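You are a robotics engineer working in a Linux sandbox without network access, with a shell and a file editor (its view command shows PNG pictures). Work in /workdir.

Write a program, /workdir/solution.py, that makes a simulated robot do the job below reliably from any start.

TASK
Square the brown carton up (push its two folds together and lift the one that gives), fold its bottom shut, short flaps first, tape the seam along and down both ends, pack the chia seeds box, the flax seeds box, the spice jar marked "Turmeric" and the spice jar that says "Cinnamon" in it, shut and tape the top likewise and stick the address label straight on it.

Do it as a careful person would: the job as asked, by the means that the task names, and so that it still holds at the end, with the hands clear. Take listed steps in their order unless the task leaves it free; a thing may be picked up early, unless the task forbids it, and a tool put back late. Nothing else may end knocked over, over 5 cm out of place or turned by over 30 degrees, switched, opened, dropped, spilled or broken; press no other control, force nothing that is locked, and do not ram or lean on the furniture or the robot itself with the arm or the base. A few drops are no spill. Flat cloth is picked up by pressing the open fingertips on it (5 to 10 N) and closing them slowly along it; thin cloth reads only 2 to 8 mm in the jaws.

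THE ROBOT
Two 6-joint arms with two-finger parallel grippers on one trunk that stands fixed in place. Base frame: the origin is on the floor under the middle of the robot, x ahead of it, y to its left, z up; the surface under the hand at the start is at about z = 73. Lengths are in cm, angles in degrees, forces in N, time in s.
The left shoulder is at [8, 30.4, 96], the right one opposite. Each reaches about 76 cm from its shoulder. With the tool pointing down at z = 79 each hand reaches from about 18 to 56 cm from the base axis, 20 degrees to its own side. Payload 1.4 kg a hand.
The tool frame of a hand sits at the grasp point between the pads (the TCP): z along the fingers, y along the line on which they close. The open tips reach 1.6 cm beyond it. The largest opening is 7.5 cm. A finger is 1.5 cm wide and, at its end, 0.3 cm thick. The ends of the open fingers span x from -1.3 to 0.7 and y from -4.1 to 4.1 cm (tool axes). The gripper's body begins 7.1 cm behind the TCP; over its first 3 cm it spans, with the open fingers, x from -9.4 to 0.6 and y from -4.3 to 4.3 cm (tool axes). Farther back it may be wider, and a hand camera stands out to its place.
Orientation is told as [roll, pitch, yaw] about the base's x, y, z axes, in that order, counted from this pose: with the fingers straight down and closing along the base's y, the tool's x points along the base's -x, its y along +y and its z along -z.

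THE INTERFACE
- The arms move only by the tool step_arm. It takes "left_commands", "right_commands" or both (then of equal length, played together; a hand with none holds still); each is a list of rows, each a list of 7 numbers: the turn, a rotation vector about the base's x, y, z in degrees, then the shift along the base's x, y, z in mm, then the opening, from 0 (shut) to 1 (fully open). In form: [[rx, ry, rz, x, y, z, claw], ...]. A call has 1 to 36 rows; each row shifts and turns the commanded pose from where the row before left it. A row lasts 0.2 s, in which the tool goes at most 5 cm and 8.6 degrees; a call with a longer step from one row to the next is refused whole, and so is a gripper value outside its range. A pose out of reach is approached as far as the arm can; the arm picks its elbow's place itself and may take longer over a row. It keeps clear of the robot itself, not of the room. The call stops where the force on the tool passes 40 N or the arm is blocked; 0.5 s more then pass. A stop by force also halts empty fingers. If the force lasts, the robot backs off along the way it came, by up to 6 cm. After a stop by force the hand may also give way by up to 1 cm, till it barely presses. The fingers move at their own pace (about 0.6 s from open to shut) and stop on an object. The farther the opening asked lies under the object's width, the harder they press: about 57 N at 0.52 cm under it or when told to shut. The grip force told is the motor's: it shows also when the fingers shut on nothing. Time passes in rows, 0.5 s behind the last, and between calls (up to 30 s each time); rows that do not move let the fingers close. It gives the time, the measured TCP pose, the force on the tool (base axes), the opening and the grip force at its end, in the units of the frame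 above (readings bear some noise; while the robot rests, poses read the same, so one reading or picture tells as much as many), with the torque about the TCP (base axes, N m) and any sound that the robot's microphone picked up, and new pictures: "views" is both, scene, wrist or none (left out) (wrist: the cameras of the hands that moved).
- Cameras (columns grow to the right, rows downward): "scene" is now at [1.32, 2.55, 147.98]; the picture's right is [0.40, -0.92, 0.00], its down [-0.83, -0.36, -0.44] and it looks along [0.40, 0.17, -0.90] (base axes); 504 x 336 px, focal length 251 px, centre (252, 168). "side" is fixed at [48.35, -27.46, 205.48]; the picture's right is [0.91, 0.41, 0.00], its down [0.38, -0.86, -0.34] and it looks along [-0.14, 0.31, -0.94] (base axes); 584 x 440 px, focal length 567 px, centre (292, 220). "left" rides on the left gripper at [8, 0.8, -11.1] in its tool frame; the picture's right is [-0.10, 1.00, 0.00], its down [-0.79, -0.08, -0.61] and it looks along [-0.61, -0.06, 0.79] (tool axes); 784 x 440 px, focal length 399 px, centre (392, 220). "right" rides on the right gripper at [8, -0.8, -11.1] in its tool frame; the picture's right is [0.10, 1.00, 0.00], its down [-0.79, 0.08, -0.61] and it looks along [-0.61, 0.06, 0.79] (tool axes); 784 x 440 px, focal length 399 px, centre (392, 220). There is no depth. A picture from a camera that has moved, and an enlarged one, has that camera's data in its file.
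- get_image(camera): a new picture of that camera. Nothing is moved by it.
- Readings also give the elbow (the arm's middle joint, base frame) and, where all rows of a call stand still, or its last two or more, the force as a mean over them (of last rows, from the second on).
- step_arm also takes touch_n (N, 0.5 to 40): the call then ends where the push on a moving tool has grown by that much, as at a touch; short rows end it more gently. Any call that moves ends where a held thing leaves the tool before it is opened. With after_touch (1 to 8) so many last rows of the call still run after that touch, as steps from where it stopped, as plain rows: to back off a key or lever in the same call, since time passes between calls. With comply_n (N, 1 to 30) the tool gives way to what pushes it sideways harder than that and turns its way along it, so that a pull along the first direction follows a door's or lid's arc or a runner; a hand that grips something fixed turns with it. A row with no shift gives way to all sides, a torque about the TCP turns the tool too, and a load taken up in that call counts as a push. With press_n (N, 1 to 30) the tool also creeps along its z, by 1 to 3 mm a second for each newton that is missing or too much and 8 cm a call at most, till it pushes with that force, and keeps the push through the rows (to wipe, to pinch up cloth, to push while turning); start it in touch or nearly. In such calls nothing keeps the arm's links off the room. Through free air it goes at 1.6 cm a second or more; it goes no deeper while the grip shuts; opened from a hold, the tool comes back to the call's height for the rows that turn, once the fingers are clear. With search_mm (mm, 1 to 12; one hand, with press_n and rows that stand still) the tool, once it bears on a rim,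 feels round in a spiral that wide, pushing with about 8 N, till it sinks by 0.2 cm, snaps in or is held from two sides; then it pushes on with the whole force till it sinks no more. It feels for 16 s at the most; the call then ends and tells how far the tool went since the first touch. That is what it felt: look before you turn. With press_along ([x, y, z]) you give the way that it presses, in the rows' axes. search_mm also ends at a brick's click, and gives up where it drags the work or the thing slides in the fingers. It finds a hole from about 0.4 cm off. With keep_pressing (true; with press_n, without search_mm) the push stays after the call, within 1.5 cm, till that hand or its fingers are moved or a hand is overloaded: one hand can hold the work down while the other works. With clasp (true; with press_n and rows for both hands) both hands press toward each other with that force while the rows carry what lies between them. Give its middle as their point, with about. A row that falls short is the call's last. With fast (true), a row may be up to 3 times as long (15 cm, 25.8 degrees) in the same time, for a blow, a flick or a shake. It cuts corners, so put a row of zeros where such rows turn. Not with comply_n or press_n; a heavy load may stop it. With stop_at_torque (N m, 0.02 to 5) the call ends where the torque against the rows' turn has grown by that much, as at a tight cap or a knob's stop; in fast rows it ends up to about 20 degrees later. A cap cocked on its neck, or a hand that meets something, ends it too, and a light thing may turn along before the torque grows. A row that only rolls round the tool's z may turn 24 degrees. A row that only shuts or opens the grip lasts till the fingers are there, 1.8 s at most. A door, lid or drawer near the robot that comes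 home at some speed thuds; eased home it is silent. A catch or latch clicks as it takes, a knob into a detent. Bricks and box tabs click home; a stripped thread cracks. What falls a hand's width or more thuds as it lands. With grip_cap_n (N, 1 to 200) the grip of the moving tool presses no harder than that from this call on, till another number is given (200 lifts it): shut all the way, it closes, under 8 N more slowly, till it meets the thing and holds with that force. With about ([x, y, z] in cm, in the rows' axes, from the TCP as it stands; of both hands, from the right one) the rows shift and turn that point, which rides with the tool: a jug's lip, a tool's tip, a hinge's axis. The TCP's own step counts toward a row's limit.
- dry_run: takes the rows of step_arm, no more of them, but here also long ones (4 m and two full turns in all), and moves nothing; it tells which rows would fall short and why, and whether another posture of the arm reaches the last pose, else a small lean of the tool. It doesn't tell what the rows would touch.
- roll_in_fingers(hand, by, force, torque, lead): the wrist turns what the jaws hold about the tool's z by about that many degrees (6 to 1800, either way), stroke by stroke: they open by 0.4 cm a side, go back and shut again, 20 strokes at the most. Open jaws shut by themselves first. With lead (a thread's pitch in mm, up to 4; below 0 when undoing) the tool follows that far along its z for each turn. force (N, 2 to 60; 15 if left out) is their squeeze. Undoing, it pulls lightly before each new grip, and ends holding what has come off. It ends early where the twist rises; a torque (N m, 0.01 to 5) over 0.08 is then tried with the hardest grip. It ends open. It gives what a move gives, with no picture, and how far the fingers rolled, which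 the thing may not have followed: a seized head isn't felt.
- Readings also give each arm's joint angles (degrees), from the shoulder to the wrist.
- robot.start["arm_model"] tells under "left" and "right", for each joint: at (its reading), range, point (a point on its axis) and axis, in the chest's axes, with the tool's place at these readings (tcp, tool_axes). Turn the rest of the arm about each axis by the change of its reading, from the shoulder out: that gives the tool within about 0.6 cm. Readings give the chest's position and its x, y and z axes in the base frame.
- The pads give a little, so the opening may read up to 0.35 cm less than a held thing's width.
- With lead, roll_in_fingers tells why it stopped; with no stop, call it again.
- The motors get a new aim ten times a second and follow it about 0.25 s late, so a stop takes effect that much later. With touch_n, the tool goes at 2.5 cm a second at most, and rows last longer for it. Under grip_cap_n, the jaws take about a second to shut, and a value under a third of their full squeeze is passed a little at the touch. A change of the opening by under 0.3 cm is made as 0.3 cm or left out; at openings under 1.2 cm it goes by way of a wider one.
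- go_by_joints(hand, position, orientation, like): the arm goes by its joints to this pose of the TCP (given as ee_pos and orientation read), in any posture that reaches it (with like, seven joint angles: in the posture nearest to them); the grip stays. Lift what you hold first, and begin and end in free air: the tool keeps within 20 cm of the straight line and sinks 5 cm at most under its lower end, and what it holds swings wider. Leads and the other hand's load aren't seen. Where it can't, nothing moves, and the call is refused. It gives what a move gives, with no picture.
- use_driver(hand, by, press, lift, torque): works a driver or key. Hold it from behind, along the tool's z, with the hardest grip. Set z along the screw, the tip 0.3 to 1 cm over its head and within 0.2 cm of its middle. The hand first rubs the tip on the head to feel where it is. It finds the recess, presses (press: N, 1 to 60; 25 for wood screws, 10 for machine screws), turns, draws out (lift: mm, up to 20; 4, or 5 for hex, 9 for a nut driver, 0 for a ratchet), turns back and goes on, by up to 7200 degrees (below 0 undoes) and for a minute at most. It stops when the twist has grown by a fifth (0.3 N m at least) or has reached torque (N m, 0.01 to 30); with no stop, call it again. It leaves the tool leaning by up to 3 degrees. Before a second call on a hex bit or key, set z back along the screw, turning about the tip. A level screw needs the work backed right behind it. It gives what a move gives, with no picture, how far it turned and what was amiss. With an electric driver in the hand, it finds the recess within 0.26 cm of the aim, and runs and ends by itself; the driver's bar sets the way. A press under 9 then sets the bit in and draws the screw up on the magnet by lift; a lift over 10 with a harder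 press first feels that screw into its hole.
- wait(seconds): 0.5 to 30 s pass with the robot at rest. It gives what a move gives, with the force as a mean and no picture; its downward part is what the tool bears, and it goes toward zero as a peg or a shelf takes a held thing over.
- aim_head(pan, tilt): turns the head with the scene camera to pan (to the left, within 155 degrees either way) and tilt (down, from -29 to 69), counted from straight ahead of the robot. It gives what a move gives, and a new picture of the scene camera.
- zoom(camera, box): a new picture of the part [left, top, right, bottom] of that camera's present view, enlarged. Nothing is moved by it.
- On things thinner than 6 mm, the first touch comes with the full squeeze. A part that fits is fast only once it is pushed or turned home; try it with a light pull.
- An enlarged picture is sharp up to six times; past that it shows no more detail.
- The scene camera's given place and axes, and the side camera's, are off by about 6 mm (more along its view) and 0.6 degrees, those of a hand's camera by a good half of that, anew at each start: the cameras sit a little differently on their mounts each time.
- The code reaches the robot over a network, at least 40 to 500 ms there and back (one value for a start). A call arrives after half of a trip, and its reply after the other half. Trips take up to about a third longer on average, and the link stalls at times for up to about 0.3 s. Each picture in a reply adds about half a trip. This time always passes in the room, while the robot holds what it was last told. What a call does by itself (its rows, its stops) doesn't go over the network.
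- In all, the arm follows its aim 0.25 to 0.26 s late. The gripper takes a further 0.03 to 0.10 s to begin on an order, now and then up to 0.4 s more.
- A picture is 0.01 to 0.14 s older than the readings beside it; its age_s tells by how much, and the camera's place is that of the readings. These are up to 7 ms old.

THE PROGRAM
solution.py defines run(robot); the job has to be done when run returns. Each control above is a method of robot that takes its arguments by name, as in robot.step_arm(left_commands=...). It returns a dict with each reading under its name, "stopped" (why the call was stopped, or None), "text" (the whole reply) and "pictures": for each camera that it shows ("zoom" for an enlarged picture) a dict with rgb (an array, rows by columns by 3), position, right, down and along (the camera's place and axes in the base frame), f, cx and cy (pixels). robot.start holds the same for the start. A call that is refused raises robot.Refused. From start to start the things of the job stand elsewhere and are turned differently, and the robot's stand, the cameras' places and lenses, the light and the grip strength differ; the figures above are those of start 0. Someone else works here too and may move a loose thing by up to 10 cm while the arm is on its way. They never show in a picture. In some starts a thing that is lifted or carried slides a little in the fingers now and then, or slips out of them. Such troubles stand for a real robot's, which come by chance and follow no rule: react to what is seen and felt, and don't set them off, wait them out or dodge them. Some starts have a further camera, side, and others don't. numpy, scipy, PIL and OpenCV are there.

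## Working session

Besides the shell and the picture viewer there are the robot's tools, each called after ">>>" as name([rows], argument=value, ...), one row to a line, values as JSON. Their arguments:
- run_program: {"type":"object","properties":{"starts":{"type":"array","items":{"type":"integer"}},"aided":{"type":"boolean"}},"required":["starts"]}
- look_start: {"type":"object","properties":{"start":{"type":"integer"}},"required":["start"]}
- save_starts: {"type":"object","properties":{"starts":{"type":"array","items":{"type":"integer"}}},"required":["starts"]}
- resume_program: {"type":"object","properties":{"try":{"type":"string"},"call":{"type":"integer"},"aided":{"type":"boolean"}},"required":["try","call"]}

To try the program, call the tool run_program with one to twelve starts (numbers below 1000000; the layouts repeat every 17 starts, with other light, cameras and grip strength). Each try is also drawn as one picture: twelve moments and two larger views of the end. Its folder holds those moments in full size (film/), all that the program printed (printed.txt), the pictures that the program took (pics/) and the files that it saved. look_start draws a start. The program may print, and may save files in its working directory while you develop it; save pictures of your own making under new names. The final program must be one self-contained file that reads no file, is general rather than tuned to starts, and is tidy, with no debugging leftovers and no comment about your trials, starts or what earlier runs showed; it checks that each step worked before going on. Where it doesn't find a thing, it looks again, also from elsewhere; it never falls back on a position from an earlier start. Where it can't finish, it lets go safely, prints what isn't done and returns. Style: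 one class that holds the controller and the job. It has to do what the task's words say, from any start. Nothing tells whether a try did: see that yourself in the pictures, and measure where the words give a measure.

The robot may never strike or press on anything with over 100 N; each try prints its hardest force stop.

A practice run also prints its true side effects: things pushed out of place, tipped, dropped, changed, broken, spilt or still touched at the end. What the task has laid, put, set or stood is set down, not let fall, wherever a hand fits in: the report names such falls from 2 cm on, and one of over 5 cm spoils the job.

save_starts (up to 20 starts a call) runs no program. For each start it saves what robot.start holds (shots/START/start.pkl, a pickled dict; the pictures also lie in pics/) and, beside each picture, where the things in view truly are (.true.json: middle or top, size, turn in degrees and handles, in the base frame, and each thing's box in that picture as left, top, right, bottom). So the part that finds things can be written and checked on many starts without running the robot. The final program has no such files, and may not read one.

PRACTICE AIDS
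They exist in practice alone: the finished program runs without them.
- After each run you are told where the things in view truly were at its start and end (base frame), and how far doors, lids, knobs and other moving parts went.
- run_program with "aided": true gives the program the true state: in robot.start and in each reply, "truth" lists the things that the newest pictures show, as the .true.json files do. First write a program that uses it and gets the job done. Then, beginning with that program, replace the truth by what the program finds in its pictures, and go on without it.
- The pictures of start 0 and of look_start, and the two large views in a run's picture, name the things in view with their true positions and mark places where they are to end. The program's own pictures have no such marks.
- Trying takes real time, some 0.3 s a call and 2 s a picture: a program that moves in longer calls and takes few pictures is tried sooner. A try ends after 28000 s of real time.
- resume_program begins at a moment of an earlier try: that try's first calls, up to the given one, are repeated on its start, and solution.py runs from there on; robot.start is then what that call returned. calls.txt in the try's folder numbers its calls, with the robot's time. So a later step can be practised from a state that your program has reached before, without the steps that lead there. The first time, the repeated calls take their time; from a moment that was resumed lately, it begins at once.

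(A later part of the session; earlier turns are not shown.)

View /workdir/view/a.png

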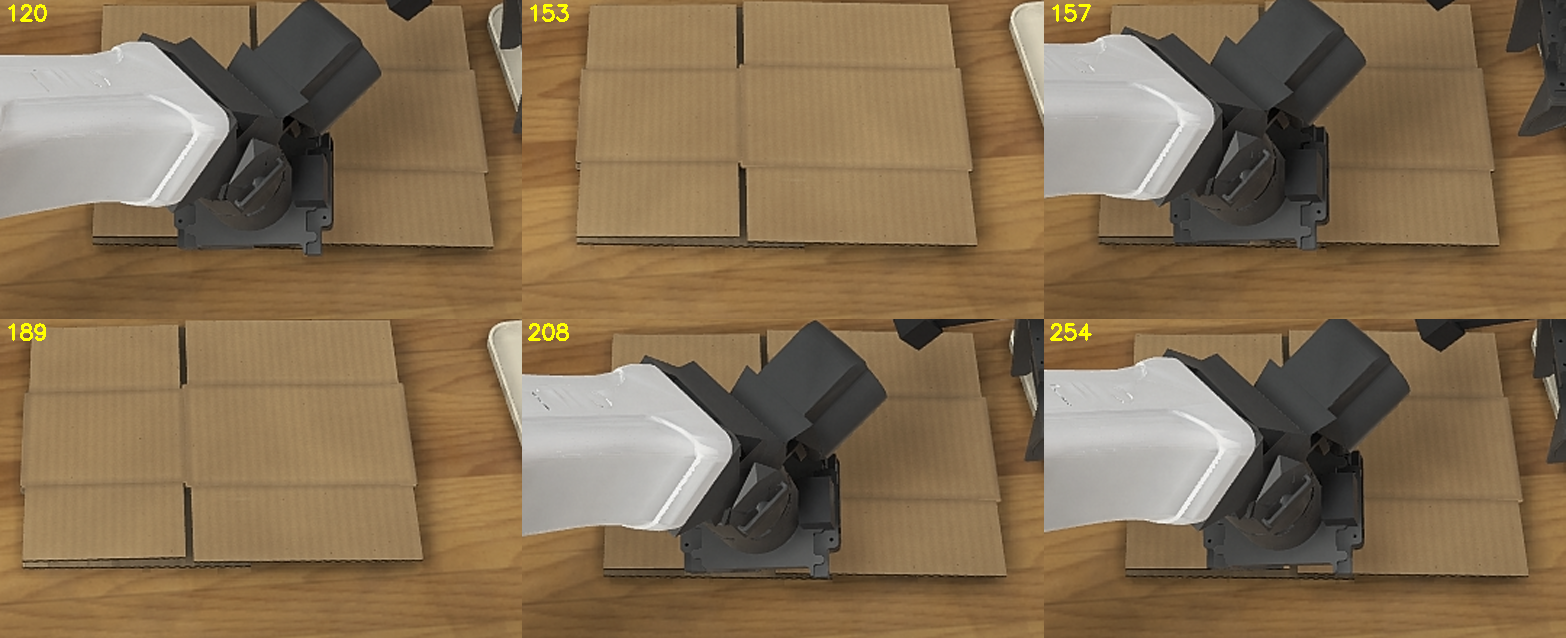

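```bash
cd /workdir && cat > /tmp/v6.py <<'EOF'
import cv2,numpy as np,glob
ims=[]
for n in (316,347,348,377,414,421,667,696,698,758,790,794):
    im=cv2.resize(cv2.imread(glob.glob(f'/workdir/runs/144_start269/pics/{n}_*.png')[0]),(390,260),interpolation=cv2.INTER_AREA); cv2.putText(im,str(n),(5,20),0,.7,(0,255,255),2); ims.append(im)
cv2.imwrite('/workdir/view/a.png',np.vstack([np.hstack(ims[i:i+4]) for i in (0,4,8)]))
EOF
python3 /tmp/v6.py
```

```text
(no output)
```

View /workdir/view/a.png

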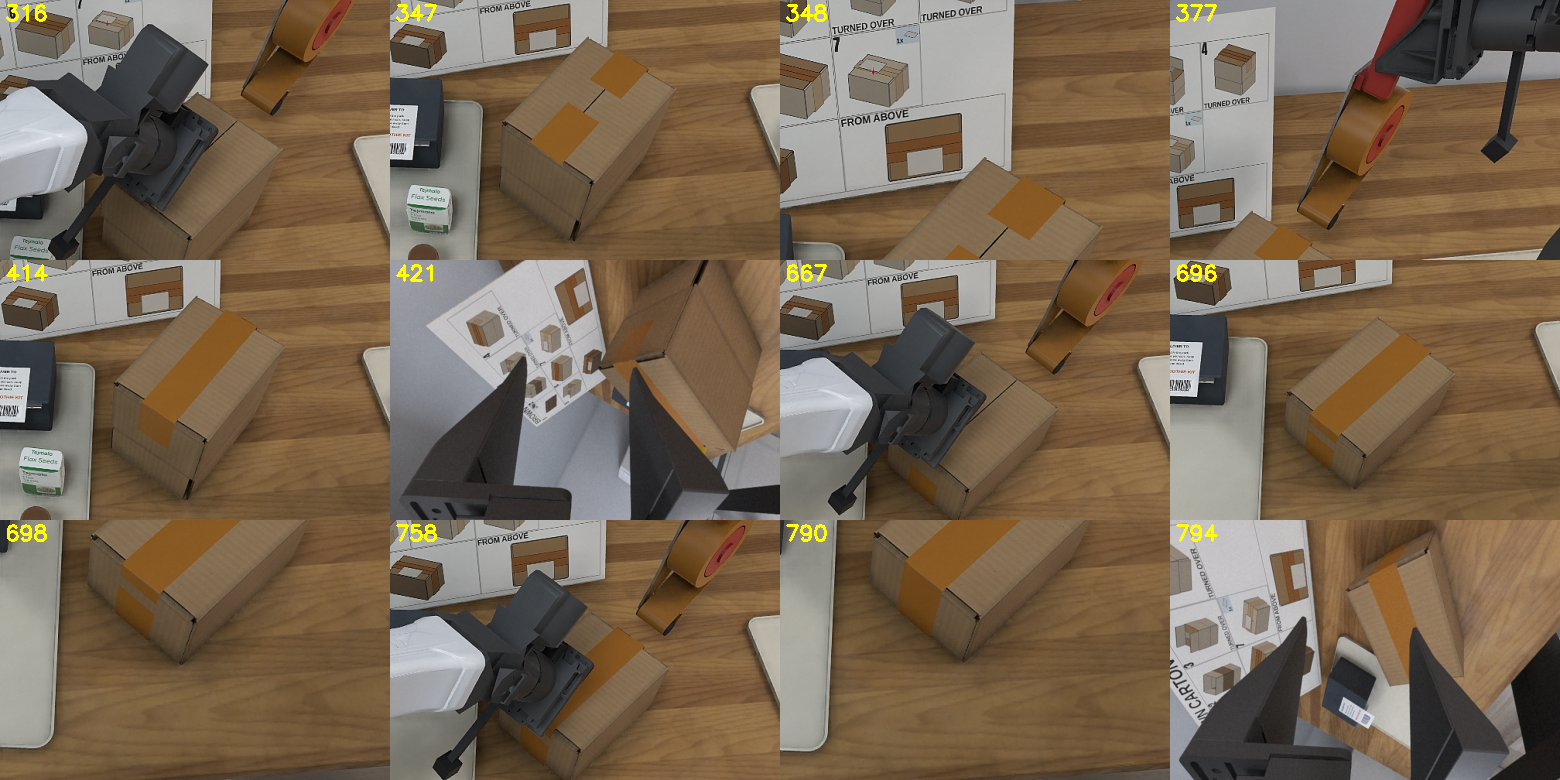

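```bash
cd /workdir && ls src && wc -l src/* && cat src/g_open.py
```

```text
a_geometry.py
b_models.py
b_vision.py
c_control.py
d_capture.py
e_calibrate.py
f_survey.py
g_open.py
h_carry.py
i_fold.py
j_gun.py
j_tape.py
k_pack.py
l_label.py
m_job.py
z_run.py
   273 src/a_geometry.py
   262 src/b_models.py
   260 src/b_vision.py
   322 src/c_control.py
    95 src/d_capture.py
    95 src/e_calibrate.py
   270 src/f_survey.py
   235 src/g_open.py
   174 src/h_carry.py
   131 src/i_fold.py
    95 src/j_gun.py
   165 src/j_tape.py
   187 src/k_pack.py
   127 src/l_label.py
   121 src/m_job.py
     4 src/z_run.py
  2816 total

    # ------------------------------------------------------------ squaring the carton up

    def floor_room(self, places, points):
        """How far points of something flat stay from trays and card, at each of its places (x, y, yaw)."""
        points = apply(standing(*np.moveaxis(places, -1, 0), TABLE + .5), points)
        return np.min([box_distance(points, (frame, half + 99 * Z)).min(-1)
                       for frame, half in self.solids['trays'] + self.solids['card']], 0)

    def bending_room(self, places, skew=OVERBEND):
        """How far the lying carton's left wall will stay from the goods when bent past square, at each of its places."""
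        up_wall, across = grid(np.linspace(3, WIDTH + BOARD, 8), np.linspace(-1, 1, 13) * (HEIGHT / 2 + FLAP))
        foot = -LENGTH / 2 - BOARD - carton_middle(self.carton)[0]
        wall = np.column_stack([foot + cos(skew) * up_wall, across, sin(skew) * up_wall])
        points = apply(standing(*np.moveaxis(places, -1, 0), TABLE), wall)
        return np.min([box_distance(points, solid).min(-1) for name in THINGS for solid in self.solids[name]], 0)

    def align_carton(self):
        """Brings the lying carton to where the arms can work on it, with the flaps of its free end towards the robot."""
        skew, soft = self.carton['skew'], self.carton['lower'].min() < 80
        if soft and skew > 45:
            self.align_tube()
            return
        half = (LENGTH + WIDTH * abs(cos(skew))) / 2
        u, v = grid(np.linspace(-1, 1, 11), np.linspace(-1, 1, 9))
        rim = np.column_stack([u * half, v * (HEIGHT / 2 + FLAP), 0 * u])[np.maximum(abs(u), abs(v)) == 1]
        fingers = np.array([(half + 2, side * 4.2, 0) for side in (1, -1)])

        def awkwardness(places):
            x, y, yaw = places.T
            beyond = np.maximum([2 * (abs(x - 49) - 2.7), abs(y + 17) - 15, abs(wrap(yaw + 95)) - (10 if soft else 24)], 0).sum(0)
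            room = self.floor_room(places, np.vstack([rim, fingers]))
            off_middle = abs(x - 48) / 2 + abs(y + 19) / 8 + abs(wrap(yaw + 95)) / 6
            cramped = np.interp(room, (-9, .2, 1.5), (30, 1, 0)) + 2 * np.maximum(self.table_edge + 12.8 - x, 0)
            if skew < 9:
                return beyond + off_middle + cramped + np.interp(self.bending_room(places), (-4, 1.5), (6, 0))
            return beyond + (off_middle + cramped) / 10

        places = np.column_stack(grid(np.arange(44, 55, 1.), np.arange(-32, -5, .5), np.arange(-103, -84, 4.)))
        goal = places[awkwardness(places).argmin()]
        for attempt in range(6):
            here = carton_place(self.carton)
            here[2] = goal[2] + wrap(here[2] - goal[2])
            if np.diff(awkwardness(np.array([goal, here]))) < 1.8 + .5 * attempt:
                return
            share = np.linspace(0, 1, 13)[:, None]
            bends = np.column_stack(grid(np.arange(-6, 7, 1.5), np.arange(-6, 7, 1.5), [-20, 0, 20]))[:, None]
            ways = here + (goal - here) * share + bends * np.sin(np.pi * share)**.5
            room = np.minimum(self.floor_room(ways[:, 1:-1], rim), 1.5).mean(1)
            way = ways[np.argmax(room - np.linalg.norm(bends[:, 0] * (1, 1, .2), axis=1) / 40)]
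            self.drag_carton(way[:max(2, np.cumprod(abs(way[:, 2] - here[2]) < 70).sum())])
            self.park()
            if skew < 9:
                self.find_flat_carton(self.overview())
            else:
                self.check_carton(skew=8 * soft)
        raise Trouble('could not lay the carton straight')

    def slide_carton(self, ways, force):
        """Presses fingertips on the carton at the second pose of their ways and takes it along to the last but one."""
        for hand, way in ways.items():
            self.travel(hand, way[0], 0, hold=0)
        self.confirm_carton()
        pushes = {}
        for hand, way in ways.items():
            heading = np.gradient(way[1:-1, :3, 3], axis=0)
            heading /= np.linalg.norm(heading, axis=1, keepdims=True) + .1
            pushes[hand] = [way[1], pushing(way[1], -force * Z),
                            *(pushing(frame, force * (.3 * ahead - Z)) for frame, ahead in zip(way[2:-1], heading[1:])),
                            pushing(way[-2], -force * Z), way[-2], way[-1]]
        self.follow(pushes, step=1.3)

    def drag_carton(self, places):
        """Slides the flat or shut carton's middle through places (x, y, yaw) under a fingertip of each hand."""
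        top = max(corners(solid)[:, 2].max() for solid in carton_solids(self.carton)[::3])
        level, spread, force = (TABLE + 2 * BOARD, 9.5, 5) if self.carton['skew'] <= 50 else (top, 5.3, 4)
        places = np.concatenate([places[:1], places, places[-1:]])
        frames = standing(*(places - (0, 0, places[[0, -1], 2].mean())).T, level)
        roll, lean, slant = grid(np.arange(0, 360, 45), [15, 30], [0, .25, .5, .9])
        ways, other = {}, ()
        for hand, side in SIDE.items():
            tips = apply(frames, spread * side * Y)
            tips[[0, -1], 2] = top + 4
            grips = tool(np.column_stack([slant, -side * sin(lean), -cos(lean)]), X, np.zeros(3)) @ turn(Z, roll)
            ways[hand] = self.choose('drag the carton', hand, shift(tips) @ grips[:, None], self.obstacles(['carton', 'table']),
                                     (lean - 15) / 40 + slant, opening=0, other=other)
            other = self.along(hand, ways[hand], 0)
        self.slide_carton(ways, force)
        change = places[-1] - places[0]
        self.carton = moved(self.carton, change * (1, 1, 0), change[2])

    def align_tube(self):
        """Brings the open tube, which would shear under a push from above, into reach and away from the goods."""
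        distances = np.arange(3, 12, .5)
        right_side = np.linspace((LENGTH / 2 + 2, -HEIGHT / 2 - FLAP, 0), (LENGTH / 2 + 2, HEIGHT / 2 + FLAP, 0), 9)
        for _ in range(3):
            place, (x, y) = carton_place(self.carton), self.carton['frame'][:2, 3]
            twist = wrap(-92 - place[2])
            places = place + np.outer(distances, self.carton['frame'][:3, 0])
            free = self.floor_room(places, right_side) > 0
            hemmed_in = self.carton['skew'] <= SQUARE_ENOUGH and self.bending_room(place, OVERBEND - 3) < .7
            if free[0] and (hemmed_in or y > -2 or abs(twist) > 12.5):
                cost = np.maximum(2.5 - self.bending_room(places), 0) + np.maximum(places[:, 1] + 8, 0)
                distance = distances[np.argmin(cost + abs(distances - abs(twist) / 2) / 9 + 99 * ~free)]
                self.shove_carton(distance, np.clip(twist, -3 * distance, 3 * distance))
            elif abs(x - 48.7) > 4 or y < -27 or abs(twist) > 12.5:
                self.tow_carton()
            else:
                return
            self.check_carton(skew=8)

    def shove_carton(self, distance, twist):
        """Pushes the open tube to the right with the open left fingers low on its left wall, which lines up with them."""
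        self.park('right')
        e = self.carton['frame'][:3, 0]
        states = [moved(self.carton, t * distance * e, t * twist) for t in (0, 0, 0, .25, .5, .75, 1, 1, 1)]
        walls = np.array([wall_frames(state)[LEFT] for state in states])
        gaps = shift(-np.outer([3, 1.8, .5, .5, .5, .5, .5, 1.8, 3], e) + np.outer([6, 0, 0, 0, 0, 0, 0, 0, 6], Z))
        below, lean, swing, side = grid([3.5, 2, .5, -1], np.arange(10, 111, 10), [-15, 0, 15, 30], [1, -1])
        grips = tool(np.outer(cos(lean), X) + np.outer(sin(lean), Y), np.outer(side, Y), np.zeros(3))
        grips = shift(np.outer(below, X) - BOARD * Y) @ turn(Y, swing) @ grips
        around = self.obstacles(['carton']) + list(moving_panels(states).values())
        way = self.choose('push the carton aside', 'left', gaps @ walls @ grips[:, None], around,
                          abs(swing) / 50 + abs(below - 2) / 8, opening=FULL_OPENING, tips=3)
        self.travel('left', way[0], FULL_OPENING, hold=0)
        self.confirm_carton()
        self.move('left', *way[1:], step=1)
        self.carton = states[-1]

    def tow_carton(self):
        """Pulls the open tube by its lowest flap. It trails the fingertips, so a pull to the side also turns it."""
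        x, y, yaw = carton_place(self.carton)
        aside = np.clip(np.clip(wrap(yaw + 90), -8, 8), -22 - y, -5 - y)
        offsets = np.outer([0, 0, .25, .5, .75, 1, 1], (1.3 * (49 - x), aside, 0))
        spots = apply(self.carton['frame'], (0, -WIDTH / 2, HEIGHT / 2 + FLAP - 1.3)) + offsets
        spots[[0, -1]] += 2.5 * (Z - X)
        panels = moving_panels([moved(self.carton, offset) for offset in offsets])
        around = self.obstacles(['carton', 'table']) + [panel for (_, wall), panel in panels.items() if wall != NEAR]
        ways, cost = self.pin_poses(spots, [40, 36, 32, 27])
        self.slide_carton({'left': self.choose('tow the carton', 'left', ways, around, cost, opening=0)}, 3.5)
        self.carton = moved(self.carton, .65 * offsets[-1], -aside)

    def fold_tip(self, carton, angle):
        """Where fingertips touch the lying carton's right wall, just under its upper fold, at a skew."""
        below = np.interp(angle, (36, 110), (.25, 1.5))
        return apply(carton['frame'], (LENGTH / 2 + .8 + WIDTH * cos(angle), WIDTH * (sin(angle) - .5) - BOARD - below, 0))

    def pin_poses(self, tips, leans):
        """Rows of poses in which the left fingertips come down on the lying carton's lowest flap from the robot's side."""
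        e, up, near = self.carton['frame'][:3, :3].T
        slant, lean = grid([-.2, -.05, .1, .25, .4], leans)
        along = np.outer(slant, e) - np.outer(sin(lean), near) - np.outer(cos(lean), up)
        return tool(along[:, None], -e, np.array(tips)), abs(slant - .25) + abs(lean - leans[0]) / 15

    def fold_poses(self, tips):
        """Rows of poses in which the open right fingers push the lying carton's fold."""
        e, up, _ = self.carton['frame'][:3, :3].T
        slant = np.array([-.3, -.15, .05, .2, .35])
        return tool((np.outer(slant, e) - up)[:, None], -e, np.array(tips)), 2 * abs(slant - .05)

    def step_off(self, hand, edge, offsets, drop):
        """Sets fingertips down on the flat carton, and then ever farther out till they come down lower. Returns that pose."""
        levels = []
        for frame in shift(offsets) @ edge:
            self.move(hand, shift(1.8 * Z) @ frame, frame, step=.5)
            levels.append(self.fingertip(hand)[2])
            self.note('probe', hand, levels[-1] - TABLE)
            if levels[-1] < levels[0] - drop:
                self.note('stepped off', hand, np.array(levels) - TABLE)
                return frame
            self.move(hand, shift(1.8 * Z) @ frame, step=1, hold=0)
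        raise Trouble('did not feel the edge of the flat carton')

    def start_opening(self):
        """Pins the narrow strip of the lower layer that stands out, pushes the right fold towards the left one and lifts it."""
        e, up, near = self.carton['frame'][:3, :3].T
        strip = apply(self.carton['frame'], (0, -WIDTH / 2 - BOARD, HEIGHT / 2 + FLAP))
        angles = (2, 6, 10, 15, 20, 28, 35, 42)
        tips = [self.fold_tip(self.carton, angle) for angle in angles]
        behind = tips[0] + .7 * e - .1 * up
        around = self.obstacles(['carton', 'table', 'trays'])
        ways, cost = self.pin_poses([strip + 4 * up, strip], [18])
        above, pin = self.choose('hold the flat carton', 'left', ways, around, cost, opening=0, other=())
        ways, cost = self.fold_poses([behind + 5 * up, behind, *tips, self.fold_tip(self.carton, 20) + 2 * e])
        way = self.choose('push the fold', 'right', ways, around, cost, opening=FULL_OPENING, other=self.along('left', pin, 0))
        self.travel('right', way[0], FULL_OPENING, hold=0)
        self.travel('left', above, 0, hold=0)
        self.confirm_carton()
        pin = shift(.2 * up) @ self.step_off('left', pin, np.outer(np.r_[-1.2, np.arange(-.45, 1.2, .14)], near), .25)
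        self.move('left', pushing(pin, -12 * up), hold=2)
        self.step_off('right', shift(-.2 * up) @ way[1], np.outer([-2.2, 0, .5, 1, 1.5, 2], e), .4)
        self.move('right', *(pushing(frame, -6 * e) for frame in way[2:-1]), step=.5, hold=8)
        self.move('right', pushing(way[-3], -3 * e), way[-1], shift(5 * up) @ way[-1], step=1)
        self.move('left', pin, shift(2 * near + 2 * up) @ pin, step=1)
        self.carton['skew'] = 18

    def overbend(self):
        """Pushes the half open carton as far past square as the goods allow, since its creases spring back."""
        carton = self.carton
        e, up, near = carton['frame'][:3, :3].T
        last = next((skew for skew in range(OVERBEND, 95, -3) if self.bending_room(carton_place(carton), skew) > .7), 95)
        self.note('bend to', last)
        angles = np.linspace(carton['skew'], last, 12)
        spot = apply(carton['frame'], (1, -WIDTH / 2, HEIGHT / 2 + FLAP - .9))
        around = self.obstacles(['carton', 'table', 'trays'])
        ways, cost = self.pin_poses([spot + 3.5 * near + 2.5 * up, spot + up, spot], [40, 36, 32])
        before, above, pin = self.choose('hold the carton down', 'left', ways, around, cost, opening=0, other=())
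        tips = [self.fold_tip(carton, angle) for angle in (*angles, *np.linspace(last, .76 * last - 32, 5)[1:])]
        ways, cost = self.fold_poses([tips[0] + 2.5 * e + 4 * up, tips[0] + 2.5 * e, *tips, tips[-1] + 1.5 * (e + up)])
        way = self.choose('push the fold', 'right', ways, around, cost, opening=FULL_OPENING, other=self.along('left', pin, 0))
        self.travel('left', before, 0, hold=0)
        self.travel('right', way[0], FULL_OPENING, hold=0)
        self.confirm_carton()
        self.follow({'left': [above, pin, pushing(pin, -12 * up)], 'right': [way[1]] * 3}, step=1)
        pushes = [(cos(angle) * up * (angle > 90) - sin(angle) * e) * np.interp(angle, (100, OVERBEND), (3, 5.5))
                  for angle in angles]
        self.move('right', *(pushing(frame, push) for frame, push in zip(way[2:-5], pushes)), step=1)
        self.call('wait', seconds=12)
        self.move('right', *way[-5:], step=1.5)
        self.move('left', pin, before, step=1)
        self.carton = dict(carton, skew=max(carton['skew'], .76 * last - 14))

    def square_up(self):
        """Opens the flat carton to a square tube that lies on its front wall."""
        for _ in range(9):
            if self.carton['skew'] > SQUARE_ENOUGH - 16 * self.whim:
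                return
            self.align_carton()
            if self.carton['skew'] < 9:
                self.start_opening()
            else:
                self.overbend()
            self.check_carton(skew=8)
        if self.carton['skew'] < 78:
            raise Trouble('could not square the carton up')
```

```bash
cd /workdir; cat build; cat from; diff -r src src_144 && echo same
```

```text
#!/usr/bin/env python3
"""build [dev/x.py [state.pkl]]: concatenates src/ (+ dev wrapper, test file, embedded state) into solution.py"""
import sys,glob,py_compile,base64,os
os.chdir('/workdir')
s=''.join(open(f).read() for f in sorted(glob.glob('src/[a-y]_*.py')))
if len(sys.argv)>1:
    st=base64.b64encode(open(sys.argv[2],'rb').read()).decode() if len(sys.argv)>2 else None
    s+='\n\nSTATE='+repr(st)+'\n'+open('dev/wrap.py').read()+'\n'+open(sys.argv[1]).read()
else: s=''.join(l for l in s.splitlines(True) if not l.lstrip().startswith('self.note('))+open('src/z_run.py').read()
open('solution.py','w').write(s); py_compile.compile('solution.py',doraise=True)
#!/bin/bash
# from RUN CALL FIRST LAST
cd /workdir; (echo "FIRST, LAST = $3, $4"; cat dev/from.py) > dev/_from.py; ./build dev/_from.py runs/$1/st_$(printf %04d $2)*
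same
```

```bash
cd /workdir && cat runs/144_start267/printed.txt | head -30; sed -n 55,175p runs/144_start267/calls.txt | cut -c1-200; cat src/m_job.py
```

```text
Setback: did not feel the edge of the flat carton.
Setback: did not feel the edge of the flat carton.
Setback: did not feel the edge of the flat carton.
Setback: did not feel the edge of the flat carton.
Setback: did not feel the edge of the flat carton.
Gave up: did not feel the edge of the flat carton. Not done: square the carton up, stand the carton bottom up, fold the short bottom flaps, fold the long bottom flaps, tape the bottom, tip the carton over, stand the carton upright, pack the chia seeds box, pack the flax seeds box, pack the turmeric jar, pack the cinnamon jar, fold the short top flaps, fold the long top flaps, tape the top, stick the label on, put the tape gun back, take the hands away
55 143.9 s step_arm
56 145.2 s step_arm
57 148.1 s step_arm
58 151.0 s step_arm
59 152.2 s step_arm
60 158.5 s step_arm
61 170.5 s zoom
62 170.7 s zoom
63 170.9 s zoom
64 171.2 s zoom
65 171.4 s zoom
66 171.6 s zoom
67 184.8 s step_arm
68 190.9 s step_arm
69 191.0 s zoom
70 198.4 s step_arm
71 204.4 s step_arm
72 210.7 s step_arm
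73 210.8 s zoom
74 211.1 s zoom
75 211.3 s zoom
76 211.6 s zoom
77 211.8 s zoom
78 212.1 s zoom
79 219.3 s step_arm
80 225.6 s step_arm
81 225.7 s zoom
82 232.4 s step_arm
83 238.5 s step_arm
84 244.8 s step_arm
85 244.9 s zoom
86 245.2 s zoom
87 245.4 s zoom
88 245.6 s zoom
89 245.9 s zoom
90 246.1 s zoom
91 248.8 s step_arm
92 252.5 s step_arm
93 257.3 s step_arm
94 261.9 s step_arm
95 262.1 s zoom
96 265.1 s step_arm
97 266.2 s step_arm
98 268.2 s step_arm
99 269.3 s step_arm
100 271.1 s step_arm
101 272.1 s step_arm
102 274.0 s step_arm
103 275.0 s step_arm
104 276.9 s step_arm
105 277.9 s step_arm
106 279.8 s step_arm
107 280.8 s step_arm
108 282.7 s step_arm
109 283.7 s step_arm
110 285.5 s step_arm
111 286.6 s step_arm
112 288.4 s step_arm
113 289.5 s step_arm
114 291.3 s step_arm
115 293.4 s step_arm
116 296.9 s step_arm
117 297.9 s step_arm
118 300.6 s step_arm
119 308.0 s step_arm
120 311.7 s step_arm
121 314.1 s step_arm
122 321.9 s step_arm
123 325.6 s step_arm
124 325.7 s zoom
125 331.2 s step_arm
126 338.2 s step_arm
127 338.3 s zoom
128 341.4 s step_arm
129 342.4 s step_arm
130 344.5 s step_arm
131 345.5 s step_arm
132 347.4 s step_arm
133 348.4 s step_arm
134 350.3 s step_arm
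135 351.3 s step_arm
136 353.2 s step_arm
137 354.3 s step_arm
138 356.1 s step_arm
139 357.1 s step_arm
140 359.0 s step_arm
141 360.1 s step_arm
142 361.9 s step_arm
143 362.9 s step_arm
144 364.8 s step_arm
145 365.8 s step_arm
146 367.7 s step_arm
147 369.7 s step_arm
148 373.2 s step_arm
149 374.2 s step_arm
150 376.9 s step_arm
151 384.3 s step_arm
152 388.0 s step_arm
153 390.4 s step_arm
154 397.9 s step_arm
155 401.6 s step_arm
156 401.7 s zoom
157 409.2 s step_arm
158 410.6 s step_arm
159 416.9 s step_arm
160 417.0 s zoom
161 423.6 s step_arm
162 429.6 s step_arm
163 435.9 s step_arm
164 436.1 s zoom
165 436.3 s zoom
166 436.5 s zoom
167 436.8 s zoom
168 437.0 s zoom
169 437.2 s zoom
170 439.9 s step_arm
171 443.8 s step_arm
172 451.1 s step_arm
173 451.2 s zoom
174 454.3 s step_arm
175 455.4 s step_arm

    # ------------------------------------------------------------ the job

    def set_upright(self, place):
        """Stands the lying carton up at a place."""
        for _ in range(3):
            if not lying(self.carton):
                self.place_carton(*self.free_place(*place), slack=3.5)
                return
            if abs(self.carton['skew'] - 90) > 12:
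                self.square_up()
            self.align_carton()
            before = self.carton
            self.stand_up(*self.free_place(*place))
            self.check_carton(before, flaps=5)
        raise Trouble('the carton does not stand')

    def lay_over(self):
        """Tips the carton, whose upper end is taped shut, on to its side."""
        for _ in range(3):
            if self.carton['lower'].min() > 80:
                return
            self.face_carton(-70)
            self.place_carton(*self.free_place(*TAPING_PLACE[:2], np.clip(yaw_of(self.carton['frame']), -95, -47)))
            before = self.carton
            self.tumble_carton(49.5, self.free_place(46, -16, -90)[1])
            self.check_carton(before, *falls(self.carton), skew=0)
        raise Trouble('the carton does not tip over')

    def back_off(self, hand):
        """Lets go of a flap and draws the hand a little away from all that it is near."""
        frame = self.aim[hand][0]
        if not self.load[hand] and self.opening[hand] == 0 and self.width(hand) > .1:
            self.grip(hand, min(self.width(hand) + 1.5, FULL_OPENING))
        directions = unit([Z, Z - frame[:3, 2], .2 * Z - frame[:3, 2], Z - X, Z + Y, Z - Y])
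        ways = shift(directions[:, None] * np.array([1, 2.5, 4, 6])[:, None]) @ frame
        angles, margin = self.solve(hand, ways)
        room = np.minimum(self.clearance(hand, angles, self.obstacles()), 2).mean(1)
        if room.max() < 2 and margin.min(1).max() > 0:
            self.move(hand, *ways[np.argmax(room - 9 * (margin.min(1) < 0))], step=1.2)

    def put_down(self, hand):
        """Sets what a hand holds back where it was taken; the label stays in the fingers."""
        name = self.load[hand]['name']
        if name == 'tape gun':
            self.lay_gun(self.gun_rest)
        elif name != 'label':
            down = self.load[hand]['taken']
            self.travel(hand, shift(6 * Z) @ down)
            self.move(hand, down, step=.8, hold=2)
            self.load[hand] = None
            self.grip(hand, jaws_for(self.sizes[name]))
            self.note_thing(name, self.things[name])
            self.move(hand, shift(7 * Z) @ down)

    def free_hands(self):
        """Stops all pushing, sets down what the hands hold and parks them."""
        self.follow({hand: [self.hand_pose(hand)] for hand in SIDE}, step=3)
        for hand in SIDE:
            name = self.load[hand] and self.load[hand]['name']
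            if name and name != 'label' and self.width(hand) < 1:
                self.load[hand] = None
                if name in PLACES:
                    self.dropped[name] = THINGS[name][2]
                    self.things[name][:2] = self.fingertip(hand)[:2]
        for hand in sorted(SIDE, key=lambda hand: bool(self.load[hand])):
            self.back_off(hand)
        for hand in sorted(SIDE, key=lambda hand: bool(self.load[hand])):
            if self.load[hand]:
                self.put_down(hand)
            self.park(hand)

    def recover(self):
        """Frees the hands and looks where everything is now."""
        self.free_hands()
        if self.solids['unknown']:
            return
        picture = self.overview()
        self.take_tone_of_wood(picture)
        gone = [*self.packed] + ['label'] * bool(self.label_plan)
        self.find_things([name for name in THINGS if name not in gone], picture)
        self.search(self.find_gun, picture, self.solids['trays'][1][0][:3, 3])
        may_tip = self.carton['skew'] > 75 if lying(self.carton) else self.carton['upper'].min() > 80 and not self.packed
        self.find_carton(self.carton, *falls(self.carton) * bool(may_tip))

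    def steps(self):
        def closing(end):
            return [(f'fold the short {end} flaps', self.shut_short_flaps), (f'fold the long {end} flaps', self.shut_long_flaps),
                    (f'tape the {end}', self.tape_shut)]

        return [('look the table over', self.survey), ('square the carton up', self.square_up),
                ('stand the carton bottom up', lambda: self.set_upright(FOLDING_PLACE)), *closing('bottom'),
                ('tip the carton over', self.lay_over), ('stand the carton upright', lambda: self.set_upright(PACKING_PLACE)),
                *((f'pack the {name}', lambda name=name: self.pack(name)) for name in PLACES), *closing('top'),
                ('stick the label on', self.stick_label), ('put the tape gun back', self.return_gun),
                ('take the hands away', self.park)]

    def insist(self, step):
        """Tries a step a few times. Returns None once it has worked, else what went wrong."""
        for attempt in range(5):
            self.whim = .12 * attempt
            try:
                if attempt:
                    self.recover()
                step()
                return None
            except (Trouble, self.robot.Refused, ArithmeticError, LookupError, ValueError, cv2.error) as error:
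                trouble = str(error)
                print(f'Setback: {trouble}.')
                self.note('TROUBLE', trouble)
        return trouble

    def do_job(self):
        steps = self.steps()
        for index, (_, step) in enumerate(steps):
            trouble = self.insist(step)
            if trouble:
                self.insist(self.free_hands)
                print(f'Gave up: {trouble}. Not done:', ', '.join(name for name, _ in steps[index:]))
                return
        print('The carton is packed, taped and labelled.')
```

```bash
cd /workdir && grep -h "stepped off left" runs/1[3-4]*/log.txt | cut -c1-220 | tail -70
```

```text
   stepped off left [1.08 1.06 1.09 1.07 1.03 1.01 1.01 0.49]
   stepped off left [1.04 1.07 1.06 1.05 0.98 0.95 0.42]
   stepped off left [1.07 1.05 1.04 1.04 1.03 0.99 0.93 0.44]
   stepped off left [1.12 1.12 1.13 1.12 1.13 1.13 1.06 1.05 0.53]
   stepped off left [1.16 1.15 1.15 1.08 0.55]
   stepped off left [1.04 1.08 1.08 1.07 1.06 1.05 1.04 0.99 0.5 ]
   stepped off left [1.09 1.09 1.09 1.05 1.04 1.04 0.51]
   stepped off left [1.17 1.19 1.2  1.17 1.15 0.6 ]
   stepped off left [1.32 1.24 1.25 1.17 0.6 ]
   stepped off left [1.17 1.12 1.16 1.11 1.08 0.58]
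   stepped off left [1.08 1.11 1.11 1.11 1.06 1.02 0.5 ]
   stepped off left [1.09 1.07 1.05 1.06 1.02 0.93 0.44]
   stepped off left [1.07 1.07 1.06 1.09 1.02 0.99 0.49]
   stepped off left [1.11 1.09 1.1  1.12 1.06 0.54]
   stepped off left [1.09 1.07 1.09 1.09 1.01 1.01 0.54]
   stepped off left [1.24 1.25 1.24 0.63]
   stepped off left [1.1  1.08 1.08 1.08 1.06 1.02 0.98 0.48]
   stepped off left [1.09 1.08 1.03 1.08 1.06 0.97 0.55]
   stepped off left [1.16 1.16 1.15 1.04 0.62]
   stepped off left [1.09 1.11 1.1  1.05 0.51]
   stepped off left [1.11 1.06 1.04 1.   0.97 0.41]
   stepped off left [1.06 1.1  1.07 1.09 1.03 0.99 0.49]
   stepped off left [1.07 1.06 1.05 1.06 1.08 1.03 0.97 0.45]
   stepped off left [1.05 1.06 1.07 1.03 1.03 1.05 0.96 0.48]
   stepped off left [1.15 1.08 1.06 1.09 1.05 0.5 ]
   stepped off left [1.14 1.09 1.13 1.02 0.61]
   stepped off left [1.09 1.11 1.08 1.09 1.06 1.04 0.96 0.46]
   stepped off left [1.12 1.06 1.08 1.11 1.05 1.02 0.97 0.51]
   stepped off left [1.1  1.06 1.12 1.09 1.01 0.55]
   stepped off left [1.1  1.09 1.07 1.02 0.58]
   stepped off left [1.09 1.09 1.07 1.12 1.1  1.02 0.5 ]
   stepped off left [1.17 1.14 1.16 1.16 1.13 1.13 1.05 1.01 0.53]
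   stepped off left [1.25 1.22 1.24 1.21 1.11 0.61]
   stepped off left [1.12 1.14 1.1  1.11 1.04 0.55]
   stepped off left [1.18 1.19 1.09 0.86]
   stepped off left [1.09 1.05 1.1  1.09 1.08 1.02 1.02 0.47]
   stepped off left [1.11 1.15 1.14 1.11 1.11 1.01 0.54]
   stepped off left [1.16 1.16 1.18 1.13 1.09 0.61]
   stepped off left [1.27 1.27 1.28 1.22 0.67]
   stepped off left [1.18 1.09 1.08 1.06 0.57]
   stepped off left [1.08 1.06 1.07 1.02 1.01 0.99 0.46]
   stepped off left [1.06 1.05 1.03 1.   0.98 0.45]
   stepped off left [1.1  1.09 1.06 1.07 1.05 1.04 1.   0.46]
   stepped off left [1.08 1.08 1.09 1.09 1.01 0.48]
   stepped off left [1.06 1.08 1.08 1.08 1.05 1.03 1.04 0.62]
   stepped off left [1.09 1.05 1.12 1.04 1.01 0.46]
   stepped off left [1.1  1.06 1.1  1.07 1.06 1.   0.51]
   stepped off left [1.15 1.11 1.14 1.15 1.12 0.63]
   stepped off left [1.13 1.15 1.13 1.06 0.58]
   stepped off left [1.27 1.25 1.23 1.22 1.13 0.6 ]
   stepped off left [1.1  1.15 1.05 1.06 0.64]
   stepped off left [1.18 1.14 1.11 1.16 1.17 1.1  1.06 0.67]
   stepped off left [1.08 1.09 1.09 1.08 1.07 1.05 1.02 1.01 0.48]
   stepped off left [1.29 1.31 1.3  1.28 1.19 0.65]
```

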